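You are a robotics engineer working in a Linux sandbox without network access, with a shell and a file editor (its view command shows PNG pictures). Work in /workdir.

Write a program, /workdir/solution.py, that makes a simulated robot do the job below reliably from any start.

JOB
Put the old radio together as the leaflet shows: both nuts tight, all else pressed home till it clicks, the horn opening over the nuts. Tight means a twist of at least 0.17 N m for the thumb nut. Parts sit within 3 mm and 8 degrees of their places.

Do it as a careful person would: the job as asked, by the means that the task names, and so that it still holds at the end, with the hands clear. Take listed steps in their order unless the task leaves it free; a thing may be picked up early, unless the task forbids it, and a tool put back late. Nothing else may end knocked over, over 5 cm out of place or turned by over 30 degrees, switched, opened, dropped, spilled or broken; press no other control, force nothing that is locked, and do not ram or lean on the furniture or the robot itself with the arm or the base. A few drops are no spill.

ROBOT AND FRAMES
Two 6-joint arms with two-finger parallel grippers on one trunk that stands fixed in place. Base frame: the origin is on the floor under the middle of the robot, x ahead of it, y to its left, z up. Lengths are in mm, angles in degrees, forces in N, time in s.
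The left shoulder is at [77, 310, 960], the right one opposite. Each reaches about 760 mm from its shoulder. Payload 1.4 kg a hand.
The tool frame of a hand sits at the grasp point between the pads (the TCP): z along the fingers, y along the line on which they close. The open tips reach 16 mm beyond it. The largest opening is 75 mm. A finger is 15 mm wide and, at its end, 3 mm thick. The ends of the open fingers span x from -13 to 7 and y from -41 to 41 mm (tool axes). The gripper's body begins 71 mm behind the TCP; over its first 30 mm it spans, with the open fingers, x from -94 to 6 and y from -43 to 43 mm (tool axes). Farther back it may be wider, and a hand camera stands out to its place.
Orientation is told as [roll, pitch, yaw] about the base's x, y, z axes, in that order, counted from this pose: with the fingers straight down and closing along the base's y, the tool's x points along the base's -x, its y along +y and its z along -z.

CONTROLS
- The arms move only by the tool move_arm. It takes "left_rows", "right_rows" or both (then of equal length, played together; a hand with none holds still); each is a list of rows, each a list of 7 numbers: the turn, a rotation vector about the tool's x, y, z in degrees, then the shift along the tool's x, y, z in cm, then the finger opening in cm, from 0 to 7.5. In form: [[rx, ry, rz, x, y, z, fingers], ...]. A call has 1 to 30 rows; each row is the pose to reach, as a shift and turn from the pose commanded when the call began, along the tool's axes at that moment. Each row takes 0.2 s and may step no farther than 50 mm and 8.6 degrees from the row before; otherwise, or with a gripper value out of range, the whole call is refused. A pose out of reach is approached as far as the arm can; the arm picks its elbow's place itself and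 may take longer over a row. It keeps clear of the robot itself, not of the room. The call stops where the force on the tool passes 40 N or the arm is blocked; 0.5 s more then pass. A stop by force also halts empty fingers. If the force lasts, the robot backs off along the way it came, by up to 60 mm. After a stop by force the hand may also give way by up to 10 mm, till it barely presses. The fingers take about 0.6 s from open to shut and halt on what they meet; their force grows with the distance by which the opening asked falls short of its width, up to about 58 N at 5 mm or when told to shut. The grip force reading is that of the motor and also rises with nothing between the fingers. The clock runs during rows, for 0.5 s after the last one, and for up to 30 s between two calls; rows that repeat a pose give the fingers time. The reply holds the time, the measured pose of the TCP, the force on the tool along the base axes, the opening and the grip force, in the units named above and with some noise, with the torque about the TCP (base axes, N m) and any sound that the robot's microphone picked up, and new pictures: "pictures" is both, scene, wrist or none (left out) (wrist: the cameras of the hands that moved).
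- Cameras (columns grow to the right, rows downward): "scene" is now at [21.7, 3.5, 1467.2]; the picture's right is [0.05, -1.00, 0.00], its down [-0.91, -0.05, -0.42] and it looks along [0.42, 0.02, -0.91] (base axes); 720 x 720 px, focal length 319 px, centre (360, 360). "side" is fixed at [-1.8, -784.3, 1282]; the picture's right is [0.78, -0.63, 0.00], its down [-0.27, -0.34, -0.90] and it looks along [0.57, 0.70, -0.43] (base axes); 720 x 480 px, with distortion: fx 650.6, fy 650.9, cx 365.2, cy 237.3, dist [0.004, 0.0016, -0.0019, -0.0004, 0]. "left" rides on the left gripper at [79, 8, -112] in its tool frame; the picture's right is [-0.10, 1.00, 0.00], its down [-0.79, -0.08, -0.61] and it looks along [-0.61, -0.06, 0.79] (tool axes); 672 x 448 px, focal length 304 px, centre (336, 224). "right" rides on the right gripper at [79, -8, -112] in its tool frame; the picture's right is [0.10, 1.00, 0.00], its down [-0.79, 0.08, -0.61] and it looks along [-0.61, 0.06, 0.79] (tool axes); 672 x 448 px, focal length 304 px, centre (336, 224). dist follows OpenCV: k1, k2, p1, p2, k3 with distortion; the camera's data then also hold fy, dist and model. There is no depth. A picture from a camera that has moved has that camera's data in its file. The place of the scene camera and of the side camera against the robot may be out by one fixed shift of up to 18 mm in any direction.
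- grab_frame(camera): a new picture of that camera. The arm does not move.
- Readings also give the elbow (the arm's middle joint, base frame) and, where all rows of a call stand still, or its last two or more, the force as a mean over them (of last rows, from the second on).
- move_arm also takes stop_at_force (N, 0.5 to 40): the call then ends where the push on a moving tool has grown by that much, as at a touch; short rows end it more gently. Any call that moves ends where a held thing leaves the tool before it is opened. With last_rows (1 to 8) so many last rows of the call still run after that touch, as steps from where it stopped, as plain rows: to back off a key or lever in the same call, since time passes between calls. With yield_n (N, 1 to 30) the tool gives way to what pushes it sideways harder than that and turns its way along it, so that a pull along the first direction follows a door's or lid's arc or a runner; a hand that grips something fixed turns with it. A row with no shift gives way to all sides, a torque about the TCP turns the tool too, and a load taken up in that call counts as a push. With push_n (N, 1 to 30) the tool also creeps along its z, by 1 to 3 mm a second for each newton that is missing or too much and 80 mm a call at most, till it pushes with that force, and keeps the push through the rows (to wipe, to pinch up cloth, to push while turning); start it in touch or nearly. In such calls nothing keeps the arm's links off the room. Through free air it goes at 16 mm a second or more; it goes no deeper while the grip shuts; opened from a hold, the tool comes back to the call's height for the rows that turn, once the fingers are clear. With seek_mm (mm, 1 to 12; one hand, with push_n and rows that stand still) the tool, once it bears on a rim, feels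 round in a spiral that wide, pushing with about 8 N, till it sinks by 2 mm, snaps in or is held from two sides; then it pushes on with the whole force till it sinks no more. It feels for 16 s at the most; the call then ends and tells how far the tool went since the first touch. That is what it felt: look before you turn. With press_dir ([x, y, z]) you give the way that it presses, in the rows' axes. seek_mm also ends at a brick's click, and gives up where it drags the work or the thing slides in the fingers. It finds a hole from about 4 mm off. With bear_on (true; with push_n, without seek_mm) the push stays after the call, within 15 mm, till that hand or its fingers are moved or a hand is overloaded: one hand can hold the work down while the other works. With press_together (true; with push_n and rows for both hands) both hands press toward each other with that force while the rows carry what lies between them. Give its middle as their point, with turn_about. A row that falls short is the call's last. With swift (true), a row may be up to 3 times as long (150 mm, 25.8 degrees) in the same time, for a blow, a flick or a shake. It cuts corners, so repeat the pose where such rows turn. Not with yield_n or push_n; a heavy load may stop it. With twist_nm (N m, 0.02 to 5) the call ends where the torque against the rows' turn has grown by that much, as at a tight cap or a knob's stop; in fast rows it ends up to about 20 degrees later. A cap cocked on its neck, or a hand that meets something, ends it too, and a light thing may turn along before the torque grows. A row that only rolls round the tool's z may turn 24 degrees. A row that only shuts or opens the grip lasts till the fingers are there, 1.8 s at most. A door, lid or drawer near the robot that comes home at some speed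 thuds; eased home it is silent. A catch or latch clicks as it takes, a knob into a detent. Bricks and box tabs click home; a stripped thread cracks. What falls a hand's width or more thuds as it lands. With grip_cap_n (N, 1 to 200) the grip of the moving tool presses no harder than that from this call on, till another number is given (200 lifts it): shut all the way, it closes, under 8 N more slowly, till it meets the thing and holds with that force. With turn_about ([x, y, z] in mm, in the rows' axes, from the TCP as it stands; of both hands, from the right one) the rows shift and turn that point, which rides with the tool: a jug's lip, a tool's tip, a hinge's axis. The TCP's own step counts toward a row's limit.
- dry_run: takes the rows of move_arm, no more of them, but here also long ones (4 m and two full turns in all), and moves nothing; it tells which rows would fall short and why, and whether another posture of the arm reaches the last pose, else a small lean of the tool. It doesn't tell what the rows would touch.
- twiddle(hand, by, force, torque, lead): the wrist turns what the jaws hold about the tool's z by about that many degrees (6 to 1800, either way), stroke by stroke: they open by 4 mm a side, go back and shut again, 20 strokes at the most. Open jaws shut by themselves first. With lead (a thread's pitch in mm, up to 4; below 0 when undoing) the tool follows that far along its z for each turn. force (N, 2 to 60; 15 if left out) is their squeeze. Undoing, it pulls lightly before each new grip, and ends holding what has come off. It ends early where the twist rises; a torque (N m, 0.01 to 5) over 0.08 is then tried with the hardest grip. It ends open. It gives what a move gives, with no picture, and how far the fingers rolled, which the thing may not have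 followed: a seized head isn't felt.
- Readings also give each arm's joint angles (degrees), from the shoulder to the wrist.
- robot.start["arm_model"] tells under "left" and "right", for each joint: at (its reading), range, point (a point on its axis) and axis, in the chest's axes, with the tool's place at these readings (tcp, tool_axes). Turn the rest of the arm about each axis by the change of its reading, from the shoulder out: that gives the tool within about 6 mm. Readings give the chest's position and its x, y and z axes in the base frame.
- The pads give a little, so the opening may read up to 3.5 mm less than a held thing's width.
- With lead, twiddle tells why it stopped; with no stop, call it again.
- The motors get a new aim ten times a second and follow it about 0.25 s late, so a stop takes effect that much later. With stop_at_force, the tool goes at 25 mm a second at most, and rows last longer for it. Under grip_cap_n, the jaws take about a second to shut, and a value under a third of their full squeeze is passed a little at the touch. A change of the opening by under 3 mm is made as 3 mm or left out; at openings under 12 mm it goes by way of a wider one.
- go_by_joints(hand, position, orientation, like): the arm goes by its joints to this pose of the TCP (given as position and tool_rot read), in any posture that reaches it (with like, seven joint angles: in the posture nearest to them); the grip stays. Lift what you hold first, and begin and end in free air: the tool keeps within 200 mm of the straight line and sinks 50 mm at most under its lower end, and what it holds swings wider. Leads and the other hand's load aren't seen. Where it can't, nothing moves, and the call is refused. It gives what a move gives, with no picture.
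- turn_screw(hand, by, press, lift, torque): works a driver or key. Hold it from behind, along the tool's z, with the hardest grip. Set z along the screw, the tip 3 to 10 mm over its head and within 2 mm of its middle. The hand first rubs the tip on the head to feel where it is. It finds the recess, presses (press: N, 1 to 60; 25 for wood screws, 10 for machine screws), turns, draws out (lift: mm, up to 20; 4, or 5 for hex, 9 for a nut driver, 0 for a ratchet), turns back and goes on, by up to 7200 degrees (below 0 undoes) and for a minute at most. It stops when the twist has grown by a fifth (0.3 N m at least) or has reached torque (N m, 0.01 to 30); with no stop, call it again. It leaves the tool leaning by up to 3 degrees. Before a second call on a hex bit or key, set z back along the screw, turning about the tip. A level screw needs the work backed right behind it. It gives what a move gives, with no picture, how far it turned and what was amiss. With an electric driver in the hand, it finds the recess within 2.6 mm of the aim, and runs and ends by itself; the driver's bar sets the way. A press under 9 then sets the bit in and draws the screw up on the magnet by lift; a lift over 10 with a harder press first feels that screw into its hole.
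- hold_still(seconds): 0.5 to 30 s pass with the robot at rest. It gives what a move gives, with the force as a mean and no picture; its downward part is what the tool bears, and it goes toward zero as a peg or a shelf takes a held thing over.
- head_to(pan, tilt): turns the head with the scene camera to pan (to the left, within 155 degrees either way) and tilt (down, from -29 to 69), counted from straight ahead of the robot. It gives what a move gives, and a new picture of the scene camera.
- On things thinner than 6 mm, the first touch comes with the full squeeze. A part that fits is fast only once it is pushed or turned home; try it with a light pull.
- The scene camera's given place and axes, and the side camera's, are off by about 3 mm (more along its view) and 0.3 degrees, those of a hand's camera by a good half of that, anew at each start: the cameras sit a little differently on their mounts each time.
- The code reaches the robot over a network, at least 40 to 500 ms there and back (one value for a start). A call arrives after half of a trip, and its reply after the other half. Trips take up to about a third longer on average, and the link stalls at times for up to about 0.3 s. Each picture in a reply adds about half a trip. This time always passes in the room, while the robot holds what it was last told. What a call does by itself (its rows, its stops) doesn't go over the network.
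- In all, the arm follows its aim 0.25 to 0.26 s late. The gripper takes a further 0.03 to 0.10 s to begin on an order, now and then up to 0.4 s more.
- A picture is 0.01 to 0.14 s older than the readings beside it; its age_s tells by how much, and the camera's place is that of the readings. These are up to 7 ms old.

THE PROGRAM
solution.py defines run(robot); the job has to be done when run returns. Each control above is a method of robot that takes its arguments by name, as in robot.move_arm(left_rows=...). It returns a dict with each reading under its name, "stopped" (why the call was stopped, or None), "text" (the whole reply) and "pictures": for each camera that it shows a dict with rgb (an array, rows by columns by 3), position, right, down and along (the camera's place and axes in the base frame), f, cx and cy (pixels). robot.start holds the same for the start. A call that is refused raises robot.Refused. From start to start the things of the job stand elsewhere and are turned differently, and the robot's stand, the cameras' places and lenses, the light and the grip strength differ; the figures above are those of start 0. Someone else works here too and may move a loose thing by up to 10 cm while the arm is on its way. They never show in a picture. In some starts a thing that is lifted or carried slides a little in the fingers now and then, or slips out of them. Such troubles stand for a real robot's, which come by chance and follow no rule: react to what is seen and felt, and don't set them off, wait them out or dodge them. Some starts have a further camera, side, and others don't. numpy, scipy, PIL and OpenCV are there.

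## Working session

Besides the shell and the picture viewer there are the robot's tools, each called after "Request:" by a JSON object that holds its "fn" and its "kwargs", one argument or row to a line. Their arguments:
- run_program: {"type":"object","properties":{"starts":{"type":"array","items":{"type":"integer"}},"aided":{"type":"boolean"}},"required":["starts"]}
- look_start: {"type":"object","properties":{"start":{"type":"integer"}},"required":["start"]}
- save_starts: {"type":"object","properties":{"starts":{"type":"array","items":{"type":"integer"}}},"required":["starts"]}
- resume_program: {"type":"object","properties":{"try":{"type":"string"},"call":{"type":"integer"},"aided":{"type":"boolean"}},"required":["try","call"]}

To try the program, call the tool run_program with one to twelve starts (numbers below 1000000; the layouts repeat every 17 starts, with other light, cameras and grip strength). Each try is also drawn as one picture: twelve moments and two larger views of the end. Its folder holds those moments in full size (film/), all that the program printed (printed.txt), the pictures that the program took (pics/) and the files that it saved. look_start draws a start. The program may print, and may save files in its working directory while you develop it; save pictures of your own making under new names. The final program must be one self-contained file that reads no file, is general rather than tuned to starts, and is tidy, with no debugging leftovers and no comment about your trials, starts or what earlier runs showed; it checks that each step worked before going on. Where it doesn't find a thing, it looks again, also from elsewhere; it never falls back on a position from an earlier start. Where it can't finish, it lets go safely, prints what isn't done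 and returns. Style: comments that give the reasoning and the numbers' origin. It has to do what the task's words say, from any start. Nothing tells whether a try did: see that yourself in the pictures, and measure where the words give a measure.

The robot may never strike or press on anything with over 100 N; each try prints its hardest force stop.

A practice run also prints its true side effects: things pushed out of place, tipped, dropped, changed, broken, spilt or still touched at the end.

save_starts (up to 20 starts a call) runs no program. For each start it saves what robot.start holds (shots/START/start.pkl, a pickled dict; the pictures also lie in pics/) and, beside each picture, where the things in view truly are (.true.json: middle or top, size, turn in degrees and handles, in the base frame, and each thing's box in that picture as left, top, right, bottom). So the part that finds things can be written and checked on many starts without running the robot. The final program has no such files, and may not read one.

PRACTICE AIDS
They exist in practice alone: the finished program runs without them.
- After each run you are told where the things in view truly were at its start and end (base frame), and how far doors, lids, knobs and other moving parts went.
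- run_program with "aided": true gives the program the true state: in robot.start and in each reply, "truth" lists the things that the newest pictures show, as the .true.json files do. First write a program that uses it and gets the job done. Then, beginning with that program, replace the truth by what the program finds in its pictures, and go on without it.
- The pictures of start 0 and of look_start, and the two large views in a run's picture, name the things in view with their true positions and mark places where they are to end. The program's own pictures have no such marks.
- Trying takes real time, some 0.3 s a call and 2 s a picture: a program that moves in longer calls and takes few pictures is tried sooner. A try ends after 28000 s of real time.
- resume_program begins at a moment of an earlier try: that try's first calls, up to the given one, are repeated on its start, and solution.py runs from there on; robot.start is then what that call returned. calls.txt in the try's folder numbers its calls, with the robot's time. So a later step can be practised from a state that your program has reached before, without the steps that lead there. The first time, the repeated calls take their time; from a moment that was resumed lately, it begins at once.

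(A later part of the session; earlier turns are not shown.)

```bash
cd /workdir && ls && wc -l src/*.py && cat src/a_geometry.py src/b_models.py
```

```text
dev
pics
runs
shots
solution.py
src
start0
v
  270 src/a_geometry.py
  187 src/b_models.py
  203 src/c_vision.py
  222 src/d_arm.py
  283 src/e_bench.py
  227 src/f_plan.py
  182 src/g_work.py
   95 src/z_debug.py
 1669 total
import copy
import itertools

import cv2
import numpy as np
from numpy.lib.stride_tricks import sliding_window_view
from scipy import ndimage
from scipy.optimize import least_squares
from scipy.spatial import ConvexHull
from scipy.spatial.transform import Rotation

# ---------------------------------------------------------------------------------------------
# Poses. All are 4 x 4 matrices (or stacks of them), in mm and degrees.
# ---------------------------------------------------------------------------------------------

X, Y, Z = np.eye(3)


def unit(v):
    return v / (np.linalg.norm(v, axis=-1, keepdims=True) + 1e-12)


def pose(rot=None, at=(0, 0, 0)):
    rot, at = np.eye(3) if rot is None else np.asarray(rot), np.asarray(at, float)
    T = np.zeros(np.broadcast_shapes(rot.shape[:-2], at.shape[:-1]) + (4, 4))
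    T[..., :3, :3], T[..., :3, 3], T[..., 3, 3] = rot, at, 1
    return T


def shift(v):
    return pose(at=v)


def turn(axis, degrees=1.0, about=(0, 0, 0)):
    """A turn by the rotation vector axis * degrees that leaves the point `about` in place."""
    vector = np.radians(np.asarray(degrees, float)[..., None] * axis)
    rot = Rotation.from_rotvec(vector.reshape(-1, 3)).as_matrix().reshape(vector.shape + (3,))
    return pose(rot, about - rot @ np.asarray(about, float))


def turn_of(T):
    rot = T[..., :3, :3]
    vector = Rotation.from_matrix(rot.reshape(-1, 3, 3)).as_rotvec(degrees=True)
    return vector.reshape(rot.shape[:-1])


def inv(T):
    back = np.swapaxes(T[..., :3, :3], -1, -2)
    return pose(back, -(back @ T[..., :3, 3:])[..., 0])


def carry(T, points):
    """Points (n x 3, or one point) given in the frame T, in T's parent frame."""
    points = np.asarray(points, float)
    if points.ndim == 1:
        return T[..., :3, :3] @ points + T[..., :3, 3]
    return points @ np.swapaxes(T[..., :3, :3], -1, -2) + T[..., None, :3, 3]


def swing(a, b, about=(0, 0, 0)):
    """The shortest turn that takes direction a to direction b."""
    axis = np.cross(a, b)
    return turn(unit(axis), np.degrees(np.arctan2(np.linalg.norm(axis), a @ b)), about)


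def angle(a, b):
    return np.degrees(np.arccos(np.clip((unit(a) * unit(b)).sum(-1), -1, 1)))


def line(A, B, step=8.0, turn_step=4.0):
    """Poses on the straight way from A (left out) to B."""
    way, vector = B[:3, 3] - A[:3, 3], turn_of(B @ inv(A))
    n = int(np.ceil(max(np.linalg.norm(way) / step, np.linalg.norm(vector) / turn_step, 1e-6)))
    share = np.arange(1, n + 1) / n
    return pose(turn(vector, share)[:, :3, :3] @ A[:3, :3], A[:3, 3] + share[:, None] * way)


def grid(*axes):
    return np.array(list(itertools.product(*axes)), float)


def spaced(low, high, step):
    return np.linspace(low, high, int(np.ceil((high - low) / step)) + 1)


# ---------------------------------------------------------------------------------------------
# Shapes. One description of a thing serves to find it in pictures and to keep clear of it.
# ---------------------------------------------------------------------------------------------

WOOD, BRASS, BLACK, CHROME, RED, GREEN, BLUE, BROWN, CREAM, WHITE, PANEL, PINE = range(12)


class Shape:
    """A union of lathed solids, blocks and pipes.

    skin:    surface points with their colours.
    hoops:   circles on curved faces (centre, axis, radius, radial and axial part of the
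             normal), from which the outline for any viewpoint follows.
    creases: points on sharp or painted edges (point, tangent, the normals on either side).
    """

    def __init__(self, fine=1.0):
        self.fine = fine
        self.skin, self.hoops, self.creases, self.solids = [], [], [], []

    def _circle(self, T, r, z, step):
        a = np.linspace(0, 2 * np.pi, max(8, int(2 * np.pi * r / step)), endpoint=False)
        out = np.c_[np.cos(a), np.sin(a), 0 * a] @ T[:3, :3].T
        return T[:3, 3] + z * T[:3, 2] + r * out, out

    def _paint(self, points, colour):
        self.skin.append(np.c_[points, np.full(len(points), colour)])

    def circle(self, T, r, z, one=(0, 1), other=(0, 1)):
        points, out = self._circle(T, r, z, 2 * self.fine)
        normals = [n[0] * out + n[1] * T[:3, 2] for n in (one, other)]
        self.creases.append(np.hstack([points, np.cross(T[:3, 2], out), *normals]))
        return self

    def ring(self, centre, inner, outer, colour):
        """A ring painted on a level face."""
        for skin in self.skin:
            r = np.linalg.norm(skin[:, :3] - centre, axis=1)
            skin[(inner <= r) & (r <= outer), 3] = colour
        for r in (inner, outer):
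            if r:
                self.circle(shift(centre), r, 0)
        return self

    def lathe(self, profile, T=pose()):
        """profile: (radius, height, colour of the face that begins there), anticlockwise."""
        corners = np.array([p[:2] for p in profile], float)
        sides = np.roll(corners, -1, 0) - corners
        normals = unit(np.c_[sides[:, 1], -sides[:, 0]])
        for i, (corner, side, normal) in enumerate(zip(corners, sides, normals)):
            if corner[0] == 0 and side[0] == 0:
                continue
            n = int(np.ceil(np.linalg.norm(side) / self.fine))
            for k, (r, z) in enumerate(corner + (np.arange(n)[:, None] + 0.5) / n * side):
                self._paint(self._circle(T, r, z, self.fine)[0], profile[i][2])
                if normal[0] > 0.05 and k % 2 == 0:
                    self.hoops.append([np.r_[T[:3, 3] + z * T[:3, 2], T[:3, 2], r, normal]])
            before = normals[i - 1]
            sharp = before[0] * normal[1] - before[1] * normal[0] > 0.8
            if corner[0] > 0 and (sharp or profile[i][2] != profile[i - 1][2]):
                self.circle(T, *corner, before, normal)
            elif corner[0] > 0 and before[0] * normal[1] - before[1] * normal[0] > 0:
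                # A gentle bend is an outline only where the view grazes it.
                for share in np.arange(0.1, 1, 0.1):
                    self.hoops.append([np.r_[T[:3, 3] + corner[1] * T[:3, 2], T[:3, 2], corner[0],
                                             unit(before + share * (normal - before))]])

        def distance(points):
            p = carry(inv(T), points)
            p = np.c_[np.hypot(p[:, 0], p[:, 1]), p[:, 2]]
            near, inside = np.full(len(p), np.inf), np.zeros(len(p), bool)
            for corner, side in zip(corners, sides):
                if corner[0] == 0 and side[0] == 0:
                    continue
                d = p - corner
                along = np.clip(d @ side / (side @ side), 0, 1)
                near = np.minimum(near, np.hypot(*(d - along[:, None] * side).T))
                if side[1]:
                    share = d[:, 1] / side[1]
                    level = (d[:, 1] >= 0) != (d[:, 1] >= side[1])
                    inside ^= level & (d[:, 0] < share * side[0])
            return np.where(inside, -near, near)

        self.solids.append(distance)
        return self

    def block(self, low, high, colour, rounded=0.0, edged=True):
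        low, high = np.array(low, float), np.array(high, float)
        for k, side in itertools.product(range(3), (low, high)):
            self._paint(grid(*[[side[i]] if i == k else spaced(low[i], high[i], self.fine)
                               for i in range(3)]), colour)
        low, high = low + rounded, high - rounded
        for k, a, b in itertools.product(range(3), (-1, 1), (-1, 1)):
            tangent, one, other = np.roll(np.eye(3), -k, 0) * [[1], [a], [b]]
            half = (high - low) / 2
            points = (low + high) / 2 + (one + other) * half
            points = points + spaced(-half[k], half[k], 2 * self.fine)[:, None] * tangent
            store, rest = ((self.hoops, [tangent, (rounded, 1, 0)]) if rounded
                           else (self.creases, [tangent, one, other]))
            if edged:
                store.append(np.c_[points, np.tile(np.ravel(rest), (len(points), 1))])

        def distance(points):
            d = np.maximum(low - points, points - high)
            return np.linalg.norm(np.maximum(d, 0), axis=1) + np.minimum(d.max(1), 0) - rounded

        self.solids.append(distance)
        return self

    def pipe(self, knots, colour):
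        """knots: (x, y, z, radius) along its middle line."""
        knots, balls = np.array(knots, float), []
        for a, b in zip(knots, knots[1:]):
            length, axis = np.linalg.norm(b[:3] - a[:3]), unit(b[:3] - a[:3])
            for k, along in enumerate(spaced(0, length, self.fine)):
                ball = a + (b - a) * along / length
                self._paint(self._circle(shift(ball[:3]) @ swing(Z, axis), ball[3], 0,
                                         self.fine)[0], colour)
                if k % 2 == 0:
                    balls.append(ball)
                    self.hoops.append([np.r_[ball[:3], axis, ball[3], 1, (a[3] - b[3]) / length]])

        def distance(points):
            near = np.full(len(points), np.inf)
            for ball in balls:
                near = np.minimum(near, np.linalg.norm(points - ball[:3], axis=1) - ball[3])
            return near

        self.solids.append(distance)
        return self

    def done(self):
        skin = np.vstack(self.skin)
        skin = skin[self.distance(skin[:, :3]) > -0.3]
        self.points, self.colours = skin[:, :3], skin[:, 3].astype(int)
        self.normals = unit(np.stack([self.distance(self.points + d) - self.distance(self.points - d)
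                                      for d in 0.2 * np.eye(3)], 1))
        self.hoops = np.vstack(self.hoops or [np.zeros((0, 9))])
        self.creases = np.vstack(self.creases or [np.zeros((0, 12))])
        self.low, self.high = self.points.min(0), self.points.max(0)
        self.middle = (self.low + self.high) / 2
        self.radius = np.linalg.norm(self.points - self.middle, axis=1).max()
        cells = np.floor(self.points / (6 * self.fine))
        self.sparse = self.points[np.unique(cells, axis=0, return_index=True)[1]]
        self.table = None
        return self

    def distance(self, points):
        return np.min([solid(points) for solid in self.solids], 0)

    def quick_distance(self, points):
        """The same from a table that reaches 24 mm round the shape; farther out a lower bound."""
        step, origin = 1.5 * self.fine, self.low - 24
        if self.table is None:
            axes = [np.arange(a, b + 24 + step, step) for a, b in zip(origin, self.high)]
            cells = np.stack(np.meshgrid(*axes, indexing="ij"), -1)
            self.table = self.distance(cells.reshape(-1, 3)).reshape(cells.shape[:3])
        index = (points - origin) / step
        inside = np.clip(index, 0, np.array(self.table.shape) - 1)
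        near = ndimage.map_coordinates(self.table, inside.T, order=1)
        beyond = np.linalg.norm(index - inside, axis=1) * step
        return np.where(beyond > 0, np.hypot(near, beyond), near)

    def edges(self, eye):
        """The edge points seen from `eye`, each with the normal of its plane through the eye."""
        centre, axis, (r, radial, axial) = self.hoops[:, :3], self.hoops[:, 3:6], self.hoops[:, 6:].T
        up = ((eye - centre) * axis).sum(1)
        level = eye - centre - up[:, None] * axis
        cos = (r - axial * up / radial) / (np.linalg.norm(level, axis=1) + 1e-9)
        some, sin = np.abs(cos) < 1, np.sqrt(np.clip(1 - cos ** 2, 0, 1))
        points, normals = [], []
        for side in (-1, 1):
            out = cos[:, None] * unit(level) + side * sin[:, None] * np.cross(axis, unit(level))
            points.append((centre + r[:, None] * out)[some])
            normals.append((radial[:, None] * out + axial[:, None] * axis)[some])
        point, tangent, one, other = np.split(self.creases, 4, 1)
        ray = unit(eye - point)
        facing = np.maximum((ray * one).sum(1), (ray * other).sum(1)) > 0.03
        points.append(point[facing])
        normals.append(np.cross(tangent, ray)[facing])
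        points, normals = np.vstack(points), np.vstack(normals)
        depths = np.r_[0, np.geomspace(1.5, 2 * self.radius, 12)]
        rays = points[:, None] + depths[:, None] * unit(eye - points)[:, None]
        seen = self.quick_distance(rays.reshape(-1, 3)).reshape(len(points), -1).min(1) > -0.45
        return points[seen], normals[seen]


# ---------------------------------------------------------------------------------------------
# The radio. Its sizes were measured in hand-camera pictures.
# The cabinet's frame lies in the middle of its panel: x toward the valves, y toward the coils.
# A part's frame lies at the end that goes in first, with z along the way that it comes out.
# ---------------------------------------------------------------------------------------------

PANEL_HEIGHT = 64
VALVE_SOCKETS = [(42, 135), (42, 75), (42, 15), (42, -45)]
HORN_SOCKET = (40, -122)
COIL_SOCKETS = [(-42, 140), (-42, 92)]
DIALS = [(-42, 35), (-42, -30)]
STUDS = [(-42, -89), (-42, -147)]


def cabinet_shape():
    shape = Shape(2).block((-80, -170, -12), (80, 170, 0), PANEL)
    shape.block((-89, -179, -PANEL_HEIGHT), (89, 179, -12), BROWN, edged=False)
    for at, colour in zip(VALVE_SOCKETS, (RED, WHITE, BRASS, WHITE)):
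        shape.ring((*at, 0), 13.6, 21.2, colour)
    shape.ring((*HORN_SOCKET, 0), 21, 26.2, BRASS)
    for ((x, y), colour), pin in itertools.product(zip(COIL_SOCKETS, (GREEN, BLUE)), (-9, 9)):
        shape.ring((x + pin, y, 0), 2.7, 7.6, colour)
    for at, radius, colour in zip(DIALS, (22.1, 14.2), (BROWN, CREAM)):
        shape.ring((*at, 0), 0, radius, colour)
    for at in DIALS + STUDS:
        shape.lathe([(0, 0, BRASS), (3, 0, BRASS), (3, 12, BRASS), (0, 13, BRASS)], shift((*at, 0)))
    for at in STUDS:
        shape.lathe([(0, 0, BRASS), (7, 0, BRASS), (7, 2, BRASS), (0, 2, BRASS)], shift((*at, 0)))
    return shape.done()


def holder_shape():
    """Its top is hardly lighter than the table, so its shaded sides and its holes must tell."""
    shape = Shape(2).block((-35, -60, 0), (35, 60, 20), PINE)
    for skin in shape.skin:
        skin[skin[:, 2] < 19, 3] = BROWN
    for x, y in grid((-12, 12), (-24, 24)):
        shape.ring((x, y, 20), 0, 3, BROWN)
    return shape.done()


def link_shape():
    shape = Shape().block((-38, -8.9, 0), (38, 8.9, 2), BRASS)
    shape.block((-7.9, -6.9, 2), (7.9, 6.9, 17.6), BLACK, rounded=1.5)
    return shape.ring((-29, 0, 2), 0, 4, BLACK).ring((29, 0, 2), 0, 4, BLACK).done()


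def nut_shape():
    return Shape().lathe([(0, 0, BRASS), (6, 0, BRASS), (6, 5, BRASS), (12.3, 5, BRASS),
                          (12.3, 17, BRASS), (3, 17, BLACK), (0, 17, BLACK)]).done()


def knob_shape(skirt, colour):
    return Shape().lathe([(0, 0, colour), (skirt, 0, colour), (skirt, 2.7, colour),
                          (12.4, 3.5, colour), (12.4, 20.3, colour), (11, 23, colour),
                          (7, 23, BRASS), (0, 23, BRASS)]).done()


def valve_shape(colour):
    bulb = [(12.3, 22.4), (16.5, 40), (16.5, 57.6), (10.8, 69.3), (10.8, 81.5), (7, 86.2), (0, 87)]
    return Shape().lathe([(0, 0, BLACK), (12.8, 0, BLACK), (12.8, 22.3, colour)]
                         + [(r, z, colour) for r, z in bulb]).done()


def coil_shape(colour):
    shape = Shape().block((-8, -16, 11.5), (8, 16, 27.4), BLACK, rounded=1.5)
    shape.lathe([(14, -7, colour), (25.5, -7, colour), (25.5, 7, colour), (14, 7, colour)],
                shift((0, 0, 51)) @ turn(Y, 90))
    for y in (-9, 9):
        shape.lathe([(0, 0, BRASS), (1.4, 0.6, BRASS), (2, 2, BRASS), (2, 12.5, BRASS),
                     (0, 12.5, BRASS)], shift((0, y, 0)))
    return shape.done()


def horn_shape():
    """The bell opens along x."""
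    shape = Shape(2).lathe([(0, 0, BRASS), (19.6, 0, BRASS), (19.6, 26.4, BRASS), (0, 26.4, BRASS)])
    shape.pipe([(0, 0, 26, 6.8), (0, 0, 58, 7.2), (-36, 0, 96, 8.7), (-36, 0, 141, 10.7),
                (-21, 0, 147, 11.4)], BLACK)
    bell = shift((0, 0, 147)) @ turn(Y, 90)
    shape.lathe([(0, -21, BLACK), (11.4, -21, BLACK), (15.3, 5, BLACK), (26.6, 25, BLACK),
                 (41.5, 40, BLACK), (55, 51, BLACK), (0, 51, BLACK)], bell)
    return shape.circle(bell, 55, 51.2, (1, 0), (0, 1)).done()


def pinches(width, middle, closing, in_tool=(0, 0, 4), cost=0.0):
    """The grips that close along `closing` on the part's point `middle`, from every side.

    That point comes to lie at `in_tool`. Each row: the tool's pose in the part, width, cost.
    """
    frame = shift(middle) @ swing(Y, unit(np.array(closing) + [1e-6, 0, 0]))
    tools = frame @ turn(Y, np.arange(0, 360, 10)) @ shift(-np.array(in_tool))
    return [(T, width, cost) for T in tools]


def around(axis, start, degrees):
    return [carry(turn(axis, d), start) for d in degrees]


class Kind:
    """A sort of part: its shape, how it may lie on the table and how it may be gripped.

    fold:  how many turns about its z leave it looking the same (24 stands for round).
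    downs: for each way that it may lie, roughly which of its directions points down. The first
           so many are `usual`; the others come only from a fall.
    """

    def __init__(self, name, shape, colour, fold, downs, grips=(), usual=1):
        self.name, self.shape, self.colour, self.round = name, shape, colour, fold == 24
        self.spins, self.usual = turn(Z, np.arange(fold) * 360 / fold), usual
        faces = ConvexHull(shape.points).equations
        self.rests = []
        for down in downs:
            # It settles on the face of its hull that lies that way from its middle.
            depth = -(faces[:, :3] @ shape.middle + faces[:, 3])
            face = np.argmax(faces[:, :3] @ np.array(down, float) / depth)
            tilt = swing(unit(faces[face, :3] + [1e-6, 0, 0]), -Z)
            self.rests.append(shift(depth[face] * Z) @ tilt @ shift(-shape.middle))
        if grips:
            self.grips, self.widths, self.costs = map(np.array, zip(*grips))

    def lying(self, at, step, rests=None):
        """Its poses on the table at `at`, turned in steps of so many degrees."""
        poses = []
        for rest in self.rests if rests is None else rests:
            span = 360 / len(self.spins) if abs(rest[2, 2]) > 0.99 else 360
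            poses += list(shift(at) @ turn(Z, np.arange(0, span, step)) @ rest)
        return np.array(poses)


# Low parts are taken with the very tips, so that these stay 3 mm clear of what lies below.
TIPS = (2, 0, 9)


def valve_kind(name, colour):
    grips = (pinches(33, (0, 0, 49), Y) + pinches(21.6, (0, 0, 77), Y, TIPS, 1.5)
             + pinches(25.6, (0, 0, 11), Y, TIPS, 1.0))
    return Kind(name, valve_shape(colour), colour, 24, [(1, 0, -0.5), -Z], grips, 2)


def knob_kind(name, skirt, colour):
    return Kind(name, knob_shape(skirt, colour), colour, 24, [-Z, Z, X],
                pinches(24.8, (0, 0, 14), Y, TIPS))


def coil_kind(name, colour):
    grips = pinches(16, (0, 0, 21), X, TIPS, 0.5) + pinches(14, (0, 0, 70), X, cost=0.5)
    grips += pinches(32, (0, 0, 18), Y, (2, 0, 12), 0.5)
    for slant in (-40, -20, 0, 20, 40):
        grips += pinches(51, (0, 0, 51), carry(turn(X, slant), Y), (2, 0, 12), abs(slant) / 60)
    return Kind(name, coil_shape(colour), colour, 2, [X, Y], grips)


def horn_kind():
    grips = []
    for closing in around(Z, Y, range(0, 360, 15)):
        grips += pinches(14, (0, 0, 44), closing, (-2, 0, 2))
        grips += pinches(19.5, (-36, 0, 118), closing, (-4, 0, -2), 1.0)
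    for closing in around(X, Y, range(0, 360, 15)):
        grips += pinches(26, (-12, 0, 147), closing, (-2, 0, 2), 1.5)
    return Kind("horn", horn_shape(), BLACK, 1, [(1, 0, 0.4), (-0.03, 0, -1), Y, -Y], grips, 2)


CABINET = cabinet_shape()
HOLDER = Kind("coil holder", holder_shape(), BROWN, 2, [-Z])
LINK = Kind("link", link_shape(), BRASS, 2, [-Z, Y, (0.3, 0, 1)],
            pinches(13.8, (0, 0, 12.5), Y, TIPS) + pinches(15.8, (0, 0, 12.5), X, TIPS))
NUT = Kind("thumb nut", nut_shape(), BRASS, 24, [-Z, Z, (1, 0, 0.1)],
           pinches(24.6, (0, 0, 12), Y, TIPS))
BROWN_KNOB, CREAM_KNOB = knob_kind("brown knob", 24, BROWN), knob_kind("cream knob", 16, CREAM)
RED_VALVE, GOLD_VALVE = valve_kind("red valve", RED), valve_kind("gold valve", BRASS)
SILVER_VALVE = valve_kind("silver valve", CHROME)
GREEN_COIL, BLUE_COIL = coil_kind("green coil", GREEN), coil_kind("blue coil", BLUE)
HORN = horn_kind()
PARTS = [LINK, NUT, NUT, BROWN_KNOB, CREAM_KNOB, RED_VALVE, SILVER_VALVE, GOLD_VALVE, SILVER_VALVE,
         GREEN_COIL, BLUE_COIL, HORN]


# Where each of these goes, in the leaflet's order: its socket, how far above the panel its lower
# end sits when home and when it first meets rim or pin, and its turn about the upright.
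SEATS = ([(np.mean(STUDS, 0), 2, 13, 90)] + [(at, 4, 13, 0) for at in STUDS]
         + [(at, 0, 13, 0) for at in DIALS] + [(at, -15, 0, 0) for at in VALVE_SOCKETS]
         + [(at, -11.5, 0, 90) for at in COIL_SOCKETS] + [(HORN_SOCKET, -20, 0, 180)])
DEPTHS = [meets - home for _, home, meets, _ in SEATS]
SEATS = [shift((*at, home)) @ turn(Z, degrees) for at, home, _, degrees in SEATS]
```

```bash
cd /workdir && cat src/c_vision.py src/d_arm.py
```

```text
# ---------------------------------------------------------------------------------------------
# Seeing. A shape is first matched by its colours, then fitted by its edges.
# ---------------------------------------------------------------------------------------------

# log(red / green), log(green / blue) and log(brightness), each less the table's, so that a
# camera's cast and the light drop out. Mean and spread of the pixels of each material.
PALETTE = [
    (WOOD, 0.8, (0.00, 0.00, -0.02), (0.02, 0.03, 0.10)),
    (WOOD, 0.2, (0.02, 0.01, -0.40), (0.03, 0.04, 0.22)),
    (BRASS, 0.5, (0.01, 0.30, -0.28), (0.05, 0.14, 0.22)),
    (BRASS, 0.2, (0.16, 0.62, -0.78), (0.07, 0.17, 0.18)),
    (BRASS, 0.3, (-0.07, 0.18, 0.08), (0.05, 0.14, 0.20)),
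    (BLACK, 0.5, (0.00, 0.00, -1.15), (0.08, 0.15, 0.38)),
    (BLACK, 0.5, (-0.14, -0.25, -0.90), (0.05, 0.08, 0.32)),
    (CHROME, 0.6, (-0.17, -0.27, -0.36), (0.04, 0.06, 0.38)),
    (CHROME, 0.4, (-0.04, -0.07, -0.55), (0.05, 0.08, 0.24)),
    (RED, 1.0, (0.55, -0.19, -0.40), (0.16, 0.08, 0.25)),
    (GREEN, 1.0, (-0.54, -0.01, -0.55), (0.13, 0.07, 0.30)),
    (BLUE, 1.0, (-0.41, -0.65, -0.45), (0.10, 0.11, 0.30)),
    (BROWN, 0.5, (0.10, -0.08, -0.58), (0.05, 0.07, 0.18)),
    (BROWN, 0.5, (0.13, 0.16, -1.00), (0.07, 0.12, 0.30)),
    (CREAM, 0.65, (-0.13, -0.14, 0.13), (0.04, 0.05, 0.20)),
    (CREAM, 0.35, (-0.05, -0.03, -0.40), (0.03, 0.04, 0.20)),
    (WHITE, 1.0, (-0.20, -0.31, 0.30), (0.03, 0.05, 0.14)),
    (PANEL, 1.0, (-0.15, -0.29, -0.82), (0.04, 0.06, 0.34)),
    (PINE, 1.0, (-0.02, -0.01, 0.09), (0.02, 0.03, 0.06)),
]


class View:
    """A picture, the pose of its camera (x right, y down, z ahead) and which pixels count."""

    def __init__(self, picture, T=None):
        if T is None:
            axes = np.array([picture[k] for k in ("right", "down", "along")]).T
            T = pose(Rotation.from_matrix(axes).as_matrix(), picture["position"])
        self.T, self.f = T, picture["f"]
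        self.centre = np.array([picture["cx"], picture["cy"]]) - 0.5
        self.rgb = cv2.GaussianBlur(picture["rgb"].astype(np.float32), (0, 0), 0.6)
        self.free = np.ones(self.rgb.shape[:2], np.uint8)
        # Filled in by read_colours, also for all copies of this view.
        self.evidence = np.zeros((PINE + 1,) + self.free.shape, np.float32)

    @property
    def eye(self):
        return self.T[:3, 3]

    def project(self, points):
        p = carry(inv(self.T), points)
        return p[..., :2] / np.maximum(p[..., 2:], 20) * self.f + self.centre, p[..., 2]

    def ray(self, pixels):
        flat = (np.asarray(pixels) - self.centre) / self.f
        return unit(np.concatenate([flat, np.ones(flat.shape[:-1] + (1,))], -1) @ self.T[:3, :3].T)

    def on_level(self, pixels, z):
        ray = self.ray(pixels)
        return self.eye + ray * (z - self.eye[2]) / np.minimum(ray[..., 2:], -1e-3)

    def at(self, image, pixels):
        """The image's values at these pixels, zero outside of it."""
        u, v = np.round(pixels).astype(int).T
        inside = (u >= 0) & (v >= 0) & (u < image.shape[1]) & (v < image.shape[0])
        return (image[v * inside, u * inside].T * inside).T

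    def hide_hull(self, points, margin):
        pixels, depth = self.project(points)
        if depth.max() > 20:
            hull = cv2.convexHull(np.round(np.clip(pixels, -5000, 5000)).astype(np.int32))
            cv2.fillConvexPoly(self.free, hull, 0)
            cv2.polylines(self.free, [hull], True, 0, 2 * margin + 1)

    def hide(self, shape, points, margin=1.5, before=np.inf):
        """Leaves out what a thing's points cover, up to the depth `before`, with a margin in mm."""
        pixels, depth = self.project(points)
        some = (depth > 20) & (depth < before) & (self.at(self.free + 1, pixels) > 0)
        if some.any():
            covered = np.zeros_like(self.free)
            covered[tuple(np.round(pixels[some]).astype(int).T[::-1])] = 1
            scale = self.f / max(np.median(depth[some]), 60)
            size = 2 * int(round((margin + 0.5 * shape.fine) * scale)) + 1
            self.free[cv2.dilate(covered, np.ones((size, size))) > 0] = 0

    def read_colours(self, table_points, wood=None):
        """Weighs for each pixel and material how much better it fits than the picture's mix.

        Gives the table's colour as seen at `table_points`, or `wood` where too few of them show.
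        """
        r, g, b = np.log(self.rgb + 8).transpose(2, 0, 1)
        tone = np.dstack([r - g, g - b, np.log(self.rgb.mean(2) + 8)])
        pixels, depth = self.project(table_points)
        seen = self.at(tone, pixels[(depth > 20) & (self.at(self.free, pixels) > 0)])
        if len(seen) >= 60 or wood is None:
            # Shadows and most things are darker than the table.
            wood = np.median(seen[seen[:, 2] >= np.percentile(seen[:, 2], 35)], 0)
        self.tone = tone - wood
        fits = np.zeros_like(self.evidence)
        for colour, share, mean, spread in PALETTE:
            off = (((self.tone - np.float32(mean)) / np.float32(spread)) ** 2).sum(2)
            # Student's t with five degrees of freedom forgives glints and mixed pixels.
            fits[colour] += (1 + off / 5) ** -4 * float(share / np.prod(spread))
        fits += 0.05
        some = fits[:, ::4, ::4][:, self.free[::4, ::4] > 0]
        mix = np.maximum((some / some.sum(0)).mean(1), 0.04)
        self.evidence[:] = np.log(0.15 + 0.85 * fits / np.tensordot(mix / mix.sum(), fits, 1))
        return wood

    def cover(self, shape, T, step):
        """The pixels, `step` apart, that the shape covers, and the material at each."""
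        eye = carry(inv(T), self.eye)
        facing = ((eye - shape.points) * shape.normals).sum(1) > 0
        pixels, depth = self.project(carry(T, shape.points[facing]))
        order = np.argsort(depth)
        cells = np.round(pixels[order] / step).astype(int)
        first = np.unique(cells @ [1, 100000], return_index=True)[1]
        return cells[first] * step, shape.colours[facing][order[first]]

    def match(self, shape, poses, reach, grain=None):
        """The best of the poses, each also slid in the picture by up to `reach` mm.

        Gives the pose, the slide in pixels, the sum of the evidence and the agreeing share.
        """
        middle = carry(poses[0], shape.middle)
        scale = self.f / max(self.project(middle)[1], 60)
        step = int(max(1, round(scale * (grain or shape.radius / 20))))
        n = int(np.ceil(reach * scale / step))
        covers = [self.cover(shape, T, step) for T in poses]
        pixels = np.vstack([c[0] for c in covers])
        size = np.array(self.free.shape[::-1])
        low = np.clip(pixels.min(0), -n * step, size) - n * step
        high = np.clip(pixels.max(0), 0, size + n * step) + n * step
        u, v = [np.arange(a, max(b, a + 2 * n * step) + 1, step) for a, b in zip(low, high)]
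        inside = np.outer((v >= 0) & (v < size[1]), (u >= 0) & (u < size[0]))
        rows, columns = np.ix_(np.clip(v, 0, size[1] - 1), np.clip(u, 0, size[0] - 1))
        evidence = self.evidence[:, rows, columns] * (self.free[rows, columns] * inside)
        windows = sliding_window_view(evidence, (2 * n + 1, 2 * n + 1), (1, 2))
        # Of equally good slides the shortest is wanted.
        slides = np.stack(np.meshgrid(*[np.arange(-n, n + 1)] * 2), -1)
        toll = 0.02 * np.linalg.norm(slides, axis=2)
        best = (poses[0], np.zeros(2), -np.inf, 0.0)
        for T, (pixels, colours) in zip(poses, covers):
            cells = (pixels - low) // step - n
            some = ((cells >= 0) & (cells < windows.shape[2:0:-1])).all(1)
            each = windows[colours[some], cells[some, 1], cells[some, 0]]
            sums = each.sum(0) - toll
            k = np.unravel_index(sums.argmax(), sums.shape)
            if sums[k] * step ** 2 > best[2]:
                each = each[:, k[0], k[1]]
                share = (each > 0).sum() / max((each != 0).sum(), 0.4 * len(pixels))
                best = (T, slides[k] * step, sums[k] * step ** 2, share)
        return best

    def slid(self, shape, T, slide, how):
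        """The pose moved by `slide` pixels: on its "level", "across" the view, or "swung"."""
        middle = carry(T, shape.middle)
        pixel = self.project(middle)[0]
        if how == "level":
            return shift(self.on_level(pixel + slide, middle[2]) - self.on_level(pixel, middle[2])) @ T
        swung = swing(self.ray(pixel), self.ray(pixel + slide), self.eye)
        return swung @ T if how == "swung" else shift(carry(swung, middle) - middle) @ T

    def fit(self, shape, T, frame, spread, widths=(1.5, 1.5, 1.0, 1.0, 0.8, 0.8)):
        """Moves the pose till the shape's edges lie on the picture's.

        spread: how unsure the pose is about (degrees) and along (mm) the axes of `frame`.
        widths: how far off, in pixels, an edge is sought in each round.
        Gives the pose, the share of the visible edge that was found, and the weight matrix that
        the picture lends to these six moves.
        """
        total, prior = np.zeros(6), 1 / np.array(spread, float) ** 2
        for width in widths:
            points, normals = shape.edges(carry(inv(T), self.eye))
            points, normals = carry(T, points), normals @ T[:3, :3].T
            pixels, depth = self.project(points)
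            seen = (depth > 40) & (self.at(self.free, pixels) > 0)
            if seen.sum() < 12:
                return T, 0.0, np.zeros((6, 6))
            points, normals, pixels, depth = points[seen], normals[seen], pixels[seen], depth[seen]
            across = (normals @ self.T[:3, :3])[:, :2]
            steps = np.arange(-3 * width - 0.5, 3 * width + 0.6, 0.5)
            probes = pixels[:, None] + steps[:, None] * unit(across)[:, None]
            rgb = cv2.remap(self.rgb, probes.astype(np.float32), None, cv2.INTER_LINEAR,
                            borderMode=cv2.BORDER_REPLICATE)
            change = rgb[:, 2:] - rgb[:, :-2]
            grey = change.mean(2, keepdims=True)
            # A change of hue counts double, as shading and glints hardly alter it.
            sharp = grey[..., 0] ** 2 + 4 * ((change - grey) ** 2).mean(2)
            sharp /= (rgb.mean((1, 2))[:, None] + 20) ** 2
            pull = (sharp / (sharp.max(1, keepdims=True) + 0.03 ** 2)) ** 2
            pull *= np.exp(-0.5 * (steps[1:-1] / width) ** 2)
            off, found = (pull @ steps[1:-1]) / (pull.sum(1) + 1e-9), pull.max(1)
            slopes = normals * (self.f / depth / np.linalg.norm(across, axis=1))[:, None]
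            slopes = slopes @ frame[:3, :3]
            slopes = np.c_[np.radians(np.cross(carry(inv(frame), points), slopes)), slopes]
            # Errors along an edge go together, so all points count as 40 of 0.3 px at most.
            weights = found * min(1, 40 / (found.sum() + 1e-9)) / 0.3 ** 2
            weight = slopes.T @ (slopes * weights[:, None])
            move = np.linalg.solve(weight + np.diag(prior), slopes.T @ (weights * off) - prior * total)
            total += move
            T = frame @ shift(move[3:]) @ turn(move[:3]) @ inv(frame) @ T
        return T, np.mean((found > 0.4) & (np.abs(off) < 0.7)), weight


# ---------------------------------------------------------------------------------------------
# The arms. Joints: swing, shoulder, elbow, wrist pitch, wrist yaw, roll. The lengths and
# ranges are those of robot.start["arm_model"].
# ---------------------------------------------------------------------------------------------

UPPER_ARM, FOREARM, WRIST, HAND = 264.0, np.array([245.0, 0, 60]), 74.0, np.array([44, 0, 166.3])
FINGERS_DOWN = np.diag([-1.0, 1, -1, 1])
STRETCHED = np.degrees(np.arctan2(FOREARM[2], FOREARM[0]))
# Besides the ranges: the elbow grows sluggish within 12 degrees of straight, and near a wrist
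# yaw of 90 the pitch and the roll fall into one line.
JOINTS_LOW = np.array([-100, -86, STRETCHED + 12, -88, -78, -118])
JOINTS_HIGH = np.array([100, 116, 170, 88, 78, 118])
# How far each joint's friction lets the command stand off before it follows, in degrees.
JOINT_PLAY = np.array([0.03, 0.18, 0.2, 0.22, 0.28, 0.22])


class Setback(Exception):
    """A step went wrong in a way that another try may mend."""


def about(axis, degrees):
    """turn() for one of the three axes, quick on large stacks."""
    i, j = (axis + 1) % 3, (axis + 2) % 3
    T = np.zeros(np.shape(degrees) + (4, 4))
    T[..., axis, axis] = T[..., 3, 3] = 1
    T[..., i, i] = T[..., j, j] = np.cos(np.radians(degrees))
    T[..., j, i] = np.sin(np.radians(degrees))
    T[..., i, j] = -T[..., j, i]
    return T


def finger_section(z):
    """A finger is a wedge: its extent along the tool's x, and its thickness, at this z."""
    return -1 - 0.85 * (16 - z), 7.0, np.interp(z, [-49, -18, 16], [25, 6, 3])


def hand_balls():
    """Balls that fill the shut hand and its camera: x, y, z in the tool's frame, the radius,
    and the share of the opening by which each moves along y."""
    balls = []
    for z in (14.5, 11, 7, 2, -4, -11, -18, -27, -38, -50, -62):
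        back, front, thick = finger_section(z)
        r = thick / 2
        for x in spaced(back + r, front - r, max(4, (16 - z) / 3)):
            balls += [(x, side * r, z, r, side / 2) for side in (-1, 1)]
    balls += [(x, y, -83, 19, 0) for x, y in grid((-76, -54, -32, -10), (-25, 0, 25))]
    balls += [(x, y, z, 9, 0) for x, y, z in grid((-87, 1), (-36, 36), (-72, -94))]
    balls += [(-44, 0, -120, 38, 0), (-44, 0, -166, 50, 0), (10, 0, -130, 14, 0),
              (35, 0, -128, 14, 0), (60, 0, -125, 16, 0), (85, 0, -120, 29, 0)]
    return np.array(balls, float)


HAND_BALLS = hand_balls()


def hand_at(gap):
    return HAND_BALLS[:, :3] + np.multiply.outer(gap, np.outer(HAND_BALLS[:, 4], Y))


def hand_hulls(gap):
    """Convex pieces, in the tool's frame, of what the hand hides from its own camera."""
    def section(z, side):
        back, front, thick = finger_section(z)
        return grid((back, front), side * (gap / 2 + np.array([0, thick])), [z])

    return [grid((-94, 8), (-45, 45), (-66, -110))] + [
        np.vstack([section(z, side) for z in zs])
        for side in (-1, 1) for zs in ((16, -18), (-18, -49, -71))]


class Arm:
    """One arm. Joint angles are as the motors read them; tool poses are the calibrated ones."""

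    def __init__(self, robot, name):
        self.robot, self.name, self.side = robot, name, 1 if name == "left" else -1
        self.base = np.array([60, 300 * self.side, 960.0])
        self.parked = np.array([55 * self.side, 0, 90, 80, 0, 0.0])
        # lead: how far the command is thought to stand from the joints.
        self.reply, self.gap, self.lead = robot.start, 75.0, np.zeros(6)
        # Where the camera is meant to sit, from the task's figures.
        s = self.side
        axes = np.array([[-0.098 * s, 0.9952, 0], [-0.7868, -0.0773 * s, -0.6124],
                         [-0.6094, -0.0603 * s, 0.7906]]).T
        self.mount = pose(Rotation.from_matrix(axes).as_matrix(), (79, 7.7 * s, -112.3))
        # Calibrated: joint offsets (6), the base's shift, the camera's shift and its turn.
        self.errors = np.zeros(15)
        # The table's colour in this camera; the thing in the hand, and its pose in the tool.
        self.wood = self.held = self.grip = None

    def links(self, q, errors=None):
        """The frames of the elbow, the wrist's pitch joint and the tool."""
        errors = self.errors if errors is None else errors
        q = np.moveaxis(q + errors[:6], -1, 0)
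        elbow = (shift(self.base + errors[6:9]) @ about(2, q[0]) @ shift(20 * X) @ about(1, q[1])
                 @ shift(UPPER_ARM * Z) @ about(1, q[2] - 90))
        wrist = elbow @ shift(FOREARM) @ about(1, q[3] - 90)
        return elbow, wrist, (wrist @ shift(-WRIST * Z) @ about(0, q[4]) @ FINGERS_DOWN
                              @ about(2, q[5]) @ shift(HAND))

    def tool(self, q=None, errors=None):
        return self.links(self.q if q is None else q, errors)[2]

    def camera(self, q, errors=None):
        errors = self.errors if errors is None else errors
        return self.tool(q, errors) @ shift(errors[9:12]) @ self.mount @ turn(errors[12:])

    def joints(self, T, errors=None):
        """The joint angles for tool poses; the elbow comes out near 0 for those out of reach."""
        errors = self.errors if errors is None else errors
        centre, x, z = carry(T, -HAND) - self.base - errors[6:9], T[..., :3, 0], T[..., :3, 2]
        swung = np.arctan2(centre[..., 1], centre[..., 0])
        out = np.stack([np.cos(swung), np.sin(swung), 0 * swung], -1)
        left = np.cross(Z, out)
        yaw = (z * left).sum(-1)
        along = unit(z - left * yaw[..., None])
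        ahead = (along * out).sum(-1)
        r, h = (centre * out).sum(-1) - 20 - WRIST * ahead, centre[..., 2] - WRIST * along[..., 2]
        fore = np.linalg.norm(FOREARM)
        cos = (r * r + h * h - UPPER_ARM ** 2 - fore ** 2) / (2 * UPPER_ARM * fore)
        bend = np.arccos(np.clip(cos, -1, 1))
        shoulder = np.arctan2(r, h) - np.arctan2(fore * np.sin(bend), UPPER_ARM + fore * np.cos(bend))
        elbow = bend + np.radians(STRETCHED)
        pitch = np.arctan2(-along[..., 2], ahead) - shoulder - elbow + np.pi / 2
        x0 = np.cross(left, along)
        roll = np.arctan2((x * np.cross(z, x0)).sum(-1), (x * x0).sum(-1))
        return np.degrees(np.stack([swung, shoulder, elbow * (cos < 1), pitch,
                                    np.arcsin(np.clip(yaw, -1, 1)), roll], -1)) - errors[:6]

    def slack(self, q):
        """Degrees left to the nearest end of a range, as the joint reads and as it stands."""
        off = self.errors[:6]
        return np.minimum(q + np.minimum(off, 0) - JOINTS_LOW,
                          JOINTS_HIGH - q - np.maximum(off, 0)).min(-1)

    def balls(self, q, gap, loaded=False):
        """Centres and radii of balls round hand, wrist, forearm and, if loaded, the held part."""
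        elbow, wrist, tool = self.links(q)
        groups = [(carry(tool, hand_at(gap)), HAND_BALLS[:, 3]), (carry(wrist, [(0, 0, 0)]), [55]),
                  (carry(elbow, [(110, 0, 60), (175, 0, 60)]), [48, 48])]
        if loaded:
            points = carry(self.grip, self.held.kind.shape.sparse)
            groups.append((carry(tool, points), np.ones(len(points))))
        return np.concatenate([g[0] for g in groups], -2), np.concatenate([g[1] for g in groups])

    @property
    def q(self):
        """The joints' readings, by way of the tool's pose, which is given more finely."""
        rot = Rotation.from_euler("xyz", self.reply[self.name + "_tool_rot"], degrees=True)
        read = pose(rot.as_matrix(), self.reply[self.name + "_position"]) @ FINGERS_DOWN
        return self.joints(read, np.zeros(15))

    @property
    def opening(self):
        return self.reply[self.name + "_finger_gap"]

    def send(self, moves, **options):
        """Plays poses given relative to the commanded one. Tells whether the call ran through."""
        rows = np.c_[turn_of(moves), moves[:, :3, 3] / 10, np.full(len(moves), self.gap / 10)]
        self.reply = self.robot.move_arm(**{self.name + "_rows": rows.tolist()}, **options)
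        return not self.reply["stopped"]

    def stay(self, rows, **options):
        return self.send(np.tile(np.eye(4), (rows, 1, 1)), **options)

    def follow(self, path, **options):
        """Goes through these joint angles, a row each, leading every joint by its play."""
        for first in range(0, len(path), 30):
            q, lead, commands = self.q, self.lead, []
            for before, aim in zip([q, *path[first:]], path[first:first + 30]):
                lead = np.clip(lead + 6 * (aim - before), -JOINT_PLAY, JOINT_PLAY)
                commands.append(aim + lead)
            read = self.tool(np.array([q + self.lead] + commands), np.zeros(15))
            done = self.send(inv(read[0]) @ read[1:], **options)
            # What the play does not explain is taken as a standing error, which the next call
            # then makes up for.
            self.lead = np.clip(commands[-1] - self.q, -JOINT_PLAY, JOINT_PLAY) * done
            if not done:
                return False
        return True

    def travel(self, path, speed=1.0, **options):
        """Follows a closely sampled path, easing in and out, at a share of the top speed."""
        tools = self.tool(path)
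        # A row may take 50 mm and 8.6 degrees; some room is left for the lead.
        effort = np.max([np.linalg.norm(np.diff(tools[:, :3, 3], axis=0), axis=1) / 44,
                         np.linalg.norm(turn_of(inv(tools[:-1]) @ tools[1:]), axis=1) / 7.2,
                         np.abs(np.diff(path, axis=0)).max(1) / 8], 0) / speed
        done = np.r_[0, np.cumsum(effort + 1e-9)]
        steps = np.r_[0.5, np.ones(max(0, int(np.ceil(done[-1] - 1.3)))), 0.6, 0.2, 0]
        marks = np.cumsum(steps) / steps.sum() * done[-1]
        return self.follow(np.array([np.interp(marks, done, c) for c in path.T]).T, **options)

    def straight(self, T, speed=0.3, **options):
        path = np.vstack([self.q, self.joints(line(self.tool(), T, 4, 2))])
        # The soft ends of the ranges lie some degrees inside the real ones.
        if self.slack(path[1:]).min() < min(-3, self.slack(path[0]) - 1):
            raise Setback("the way is out of reach")
        return self.travel(path, speed, **options)

    def settle(self, T, within=0.4, point=(0, 0, 0)):
        """Closes in on a pose nearby till the tool's `point` is within so many mm of its aim."""
        for _ in range(4):
            now = self.tool()
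            if (np.linalg.norm(carry(now, point) - carry(T, point)) < within
                    and np.linalg.norm(turn_of(inv(now) @ T)) < 0.5 + within / 2):
                break
            aim = self.joints(T)
            if self.slack(aim) < -4 or np.abs(aim - self.q).max() > 3:
                self.straight(T)
            else:
                self.follow(np.array([aim, aim]))

    def fingers(self, gap, **options):
        self.gap = float(np.clip(gap, 0, 75))
        self.stay(3, **options)

    def picture(self):
        picture = self.robot.grab_frame(camera=self.name)["pictures"][self.name]
        TRACE("creep", self, picture)
        return picture
```

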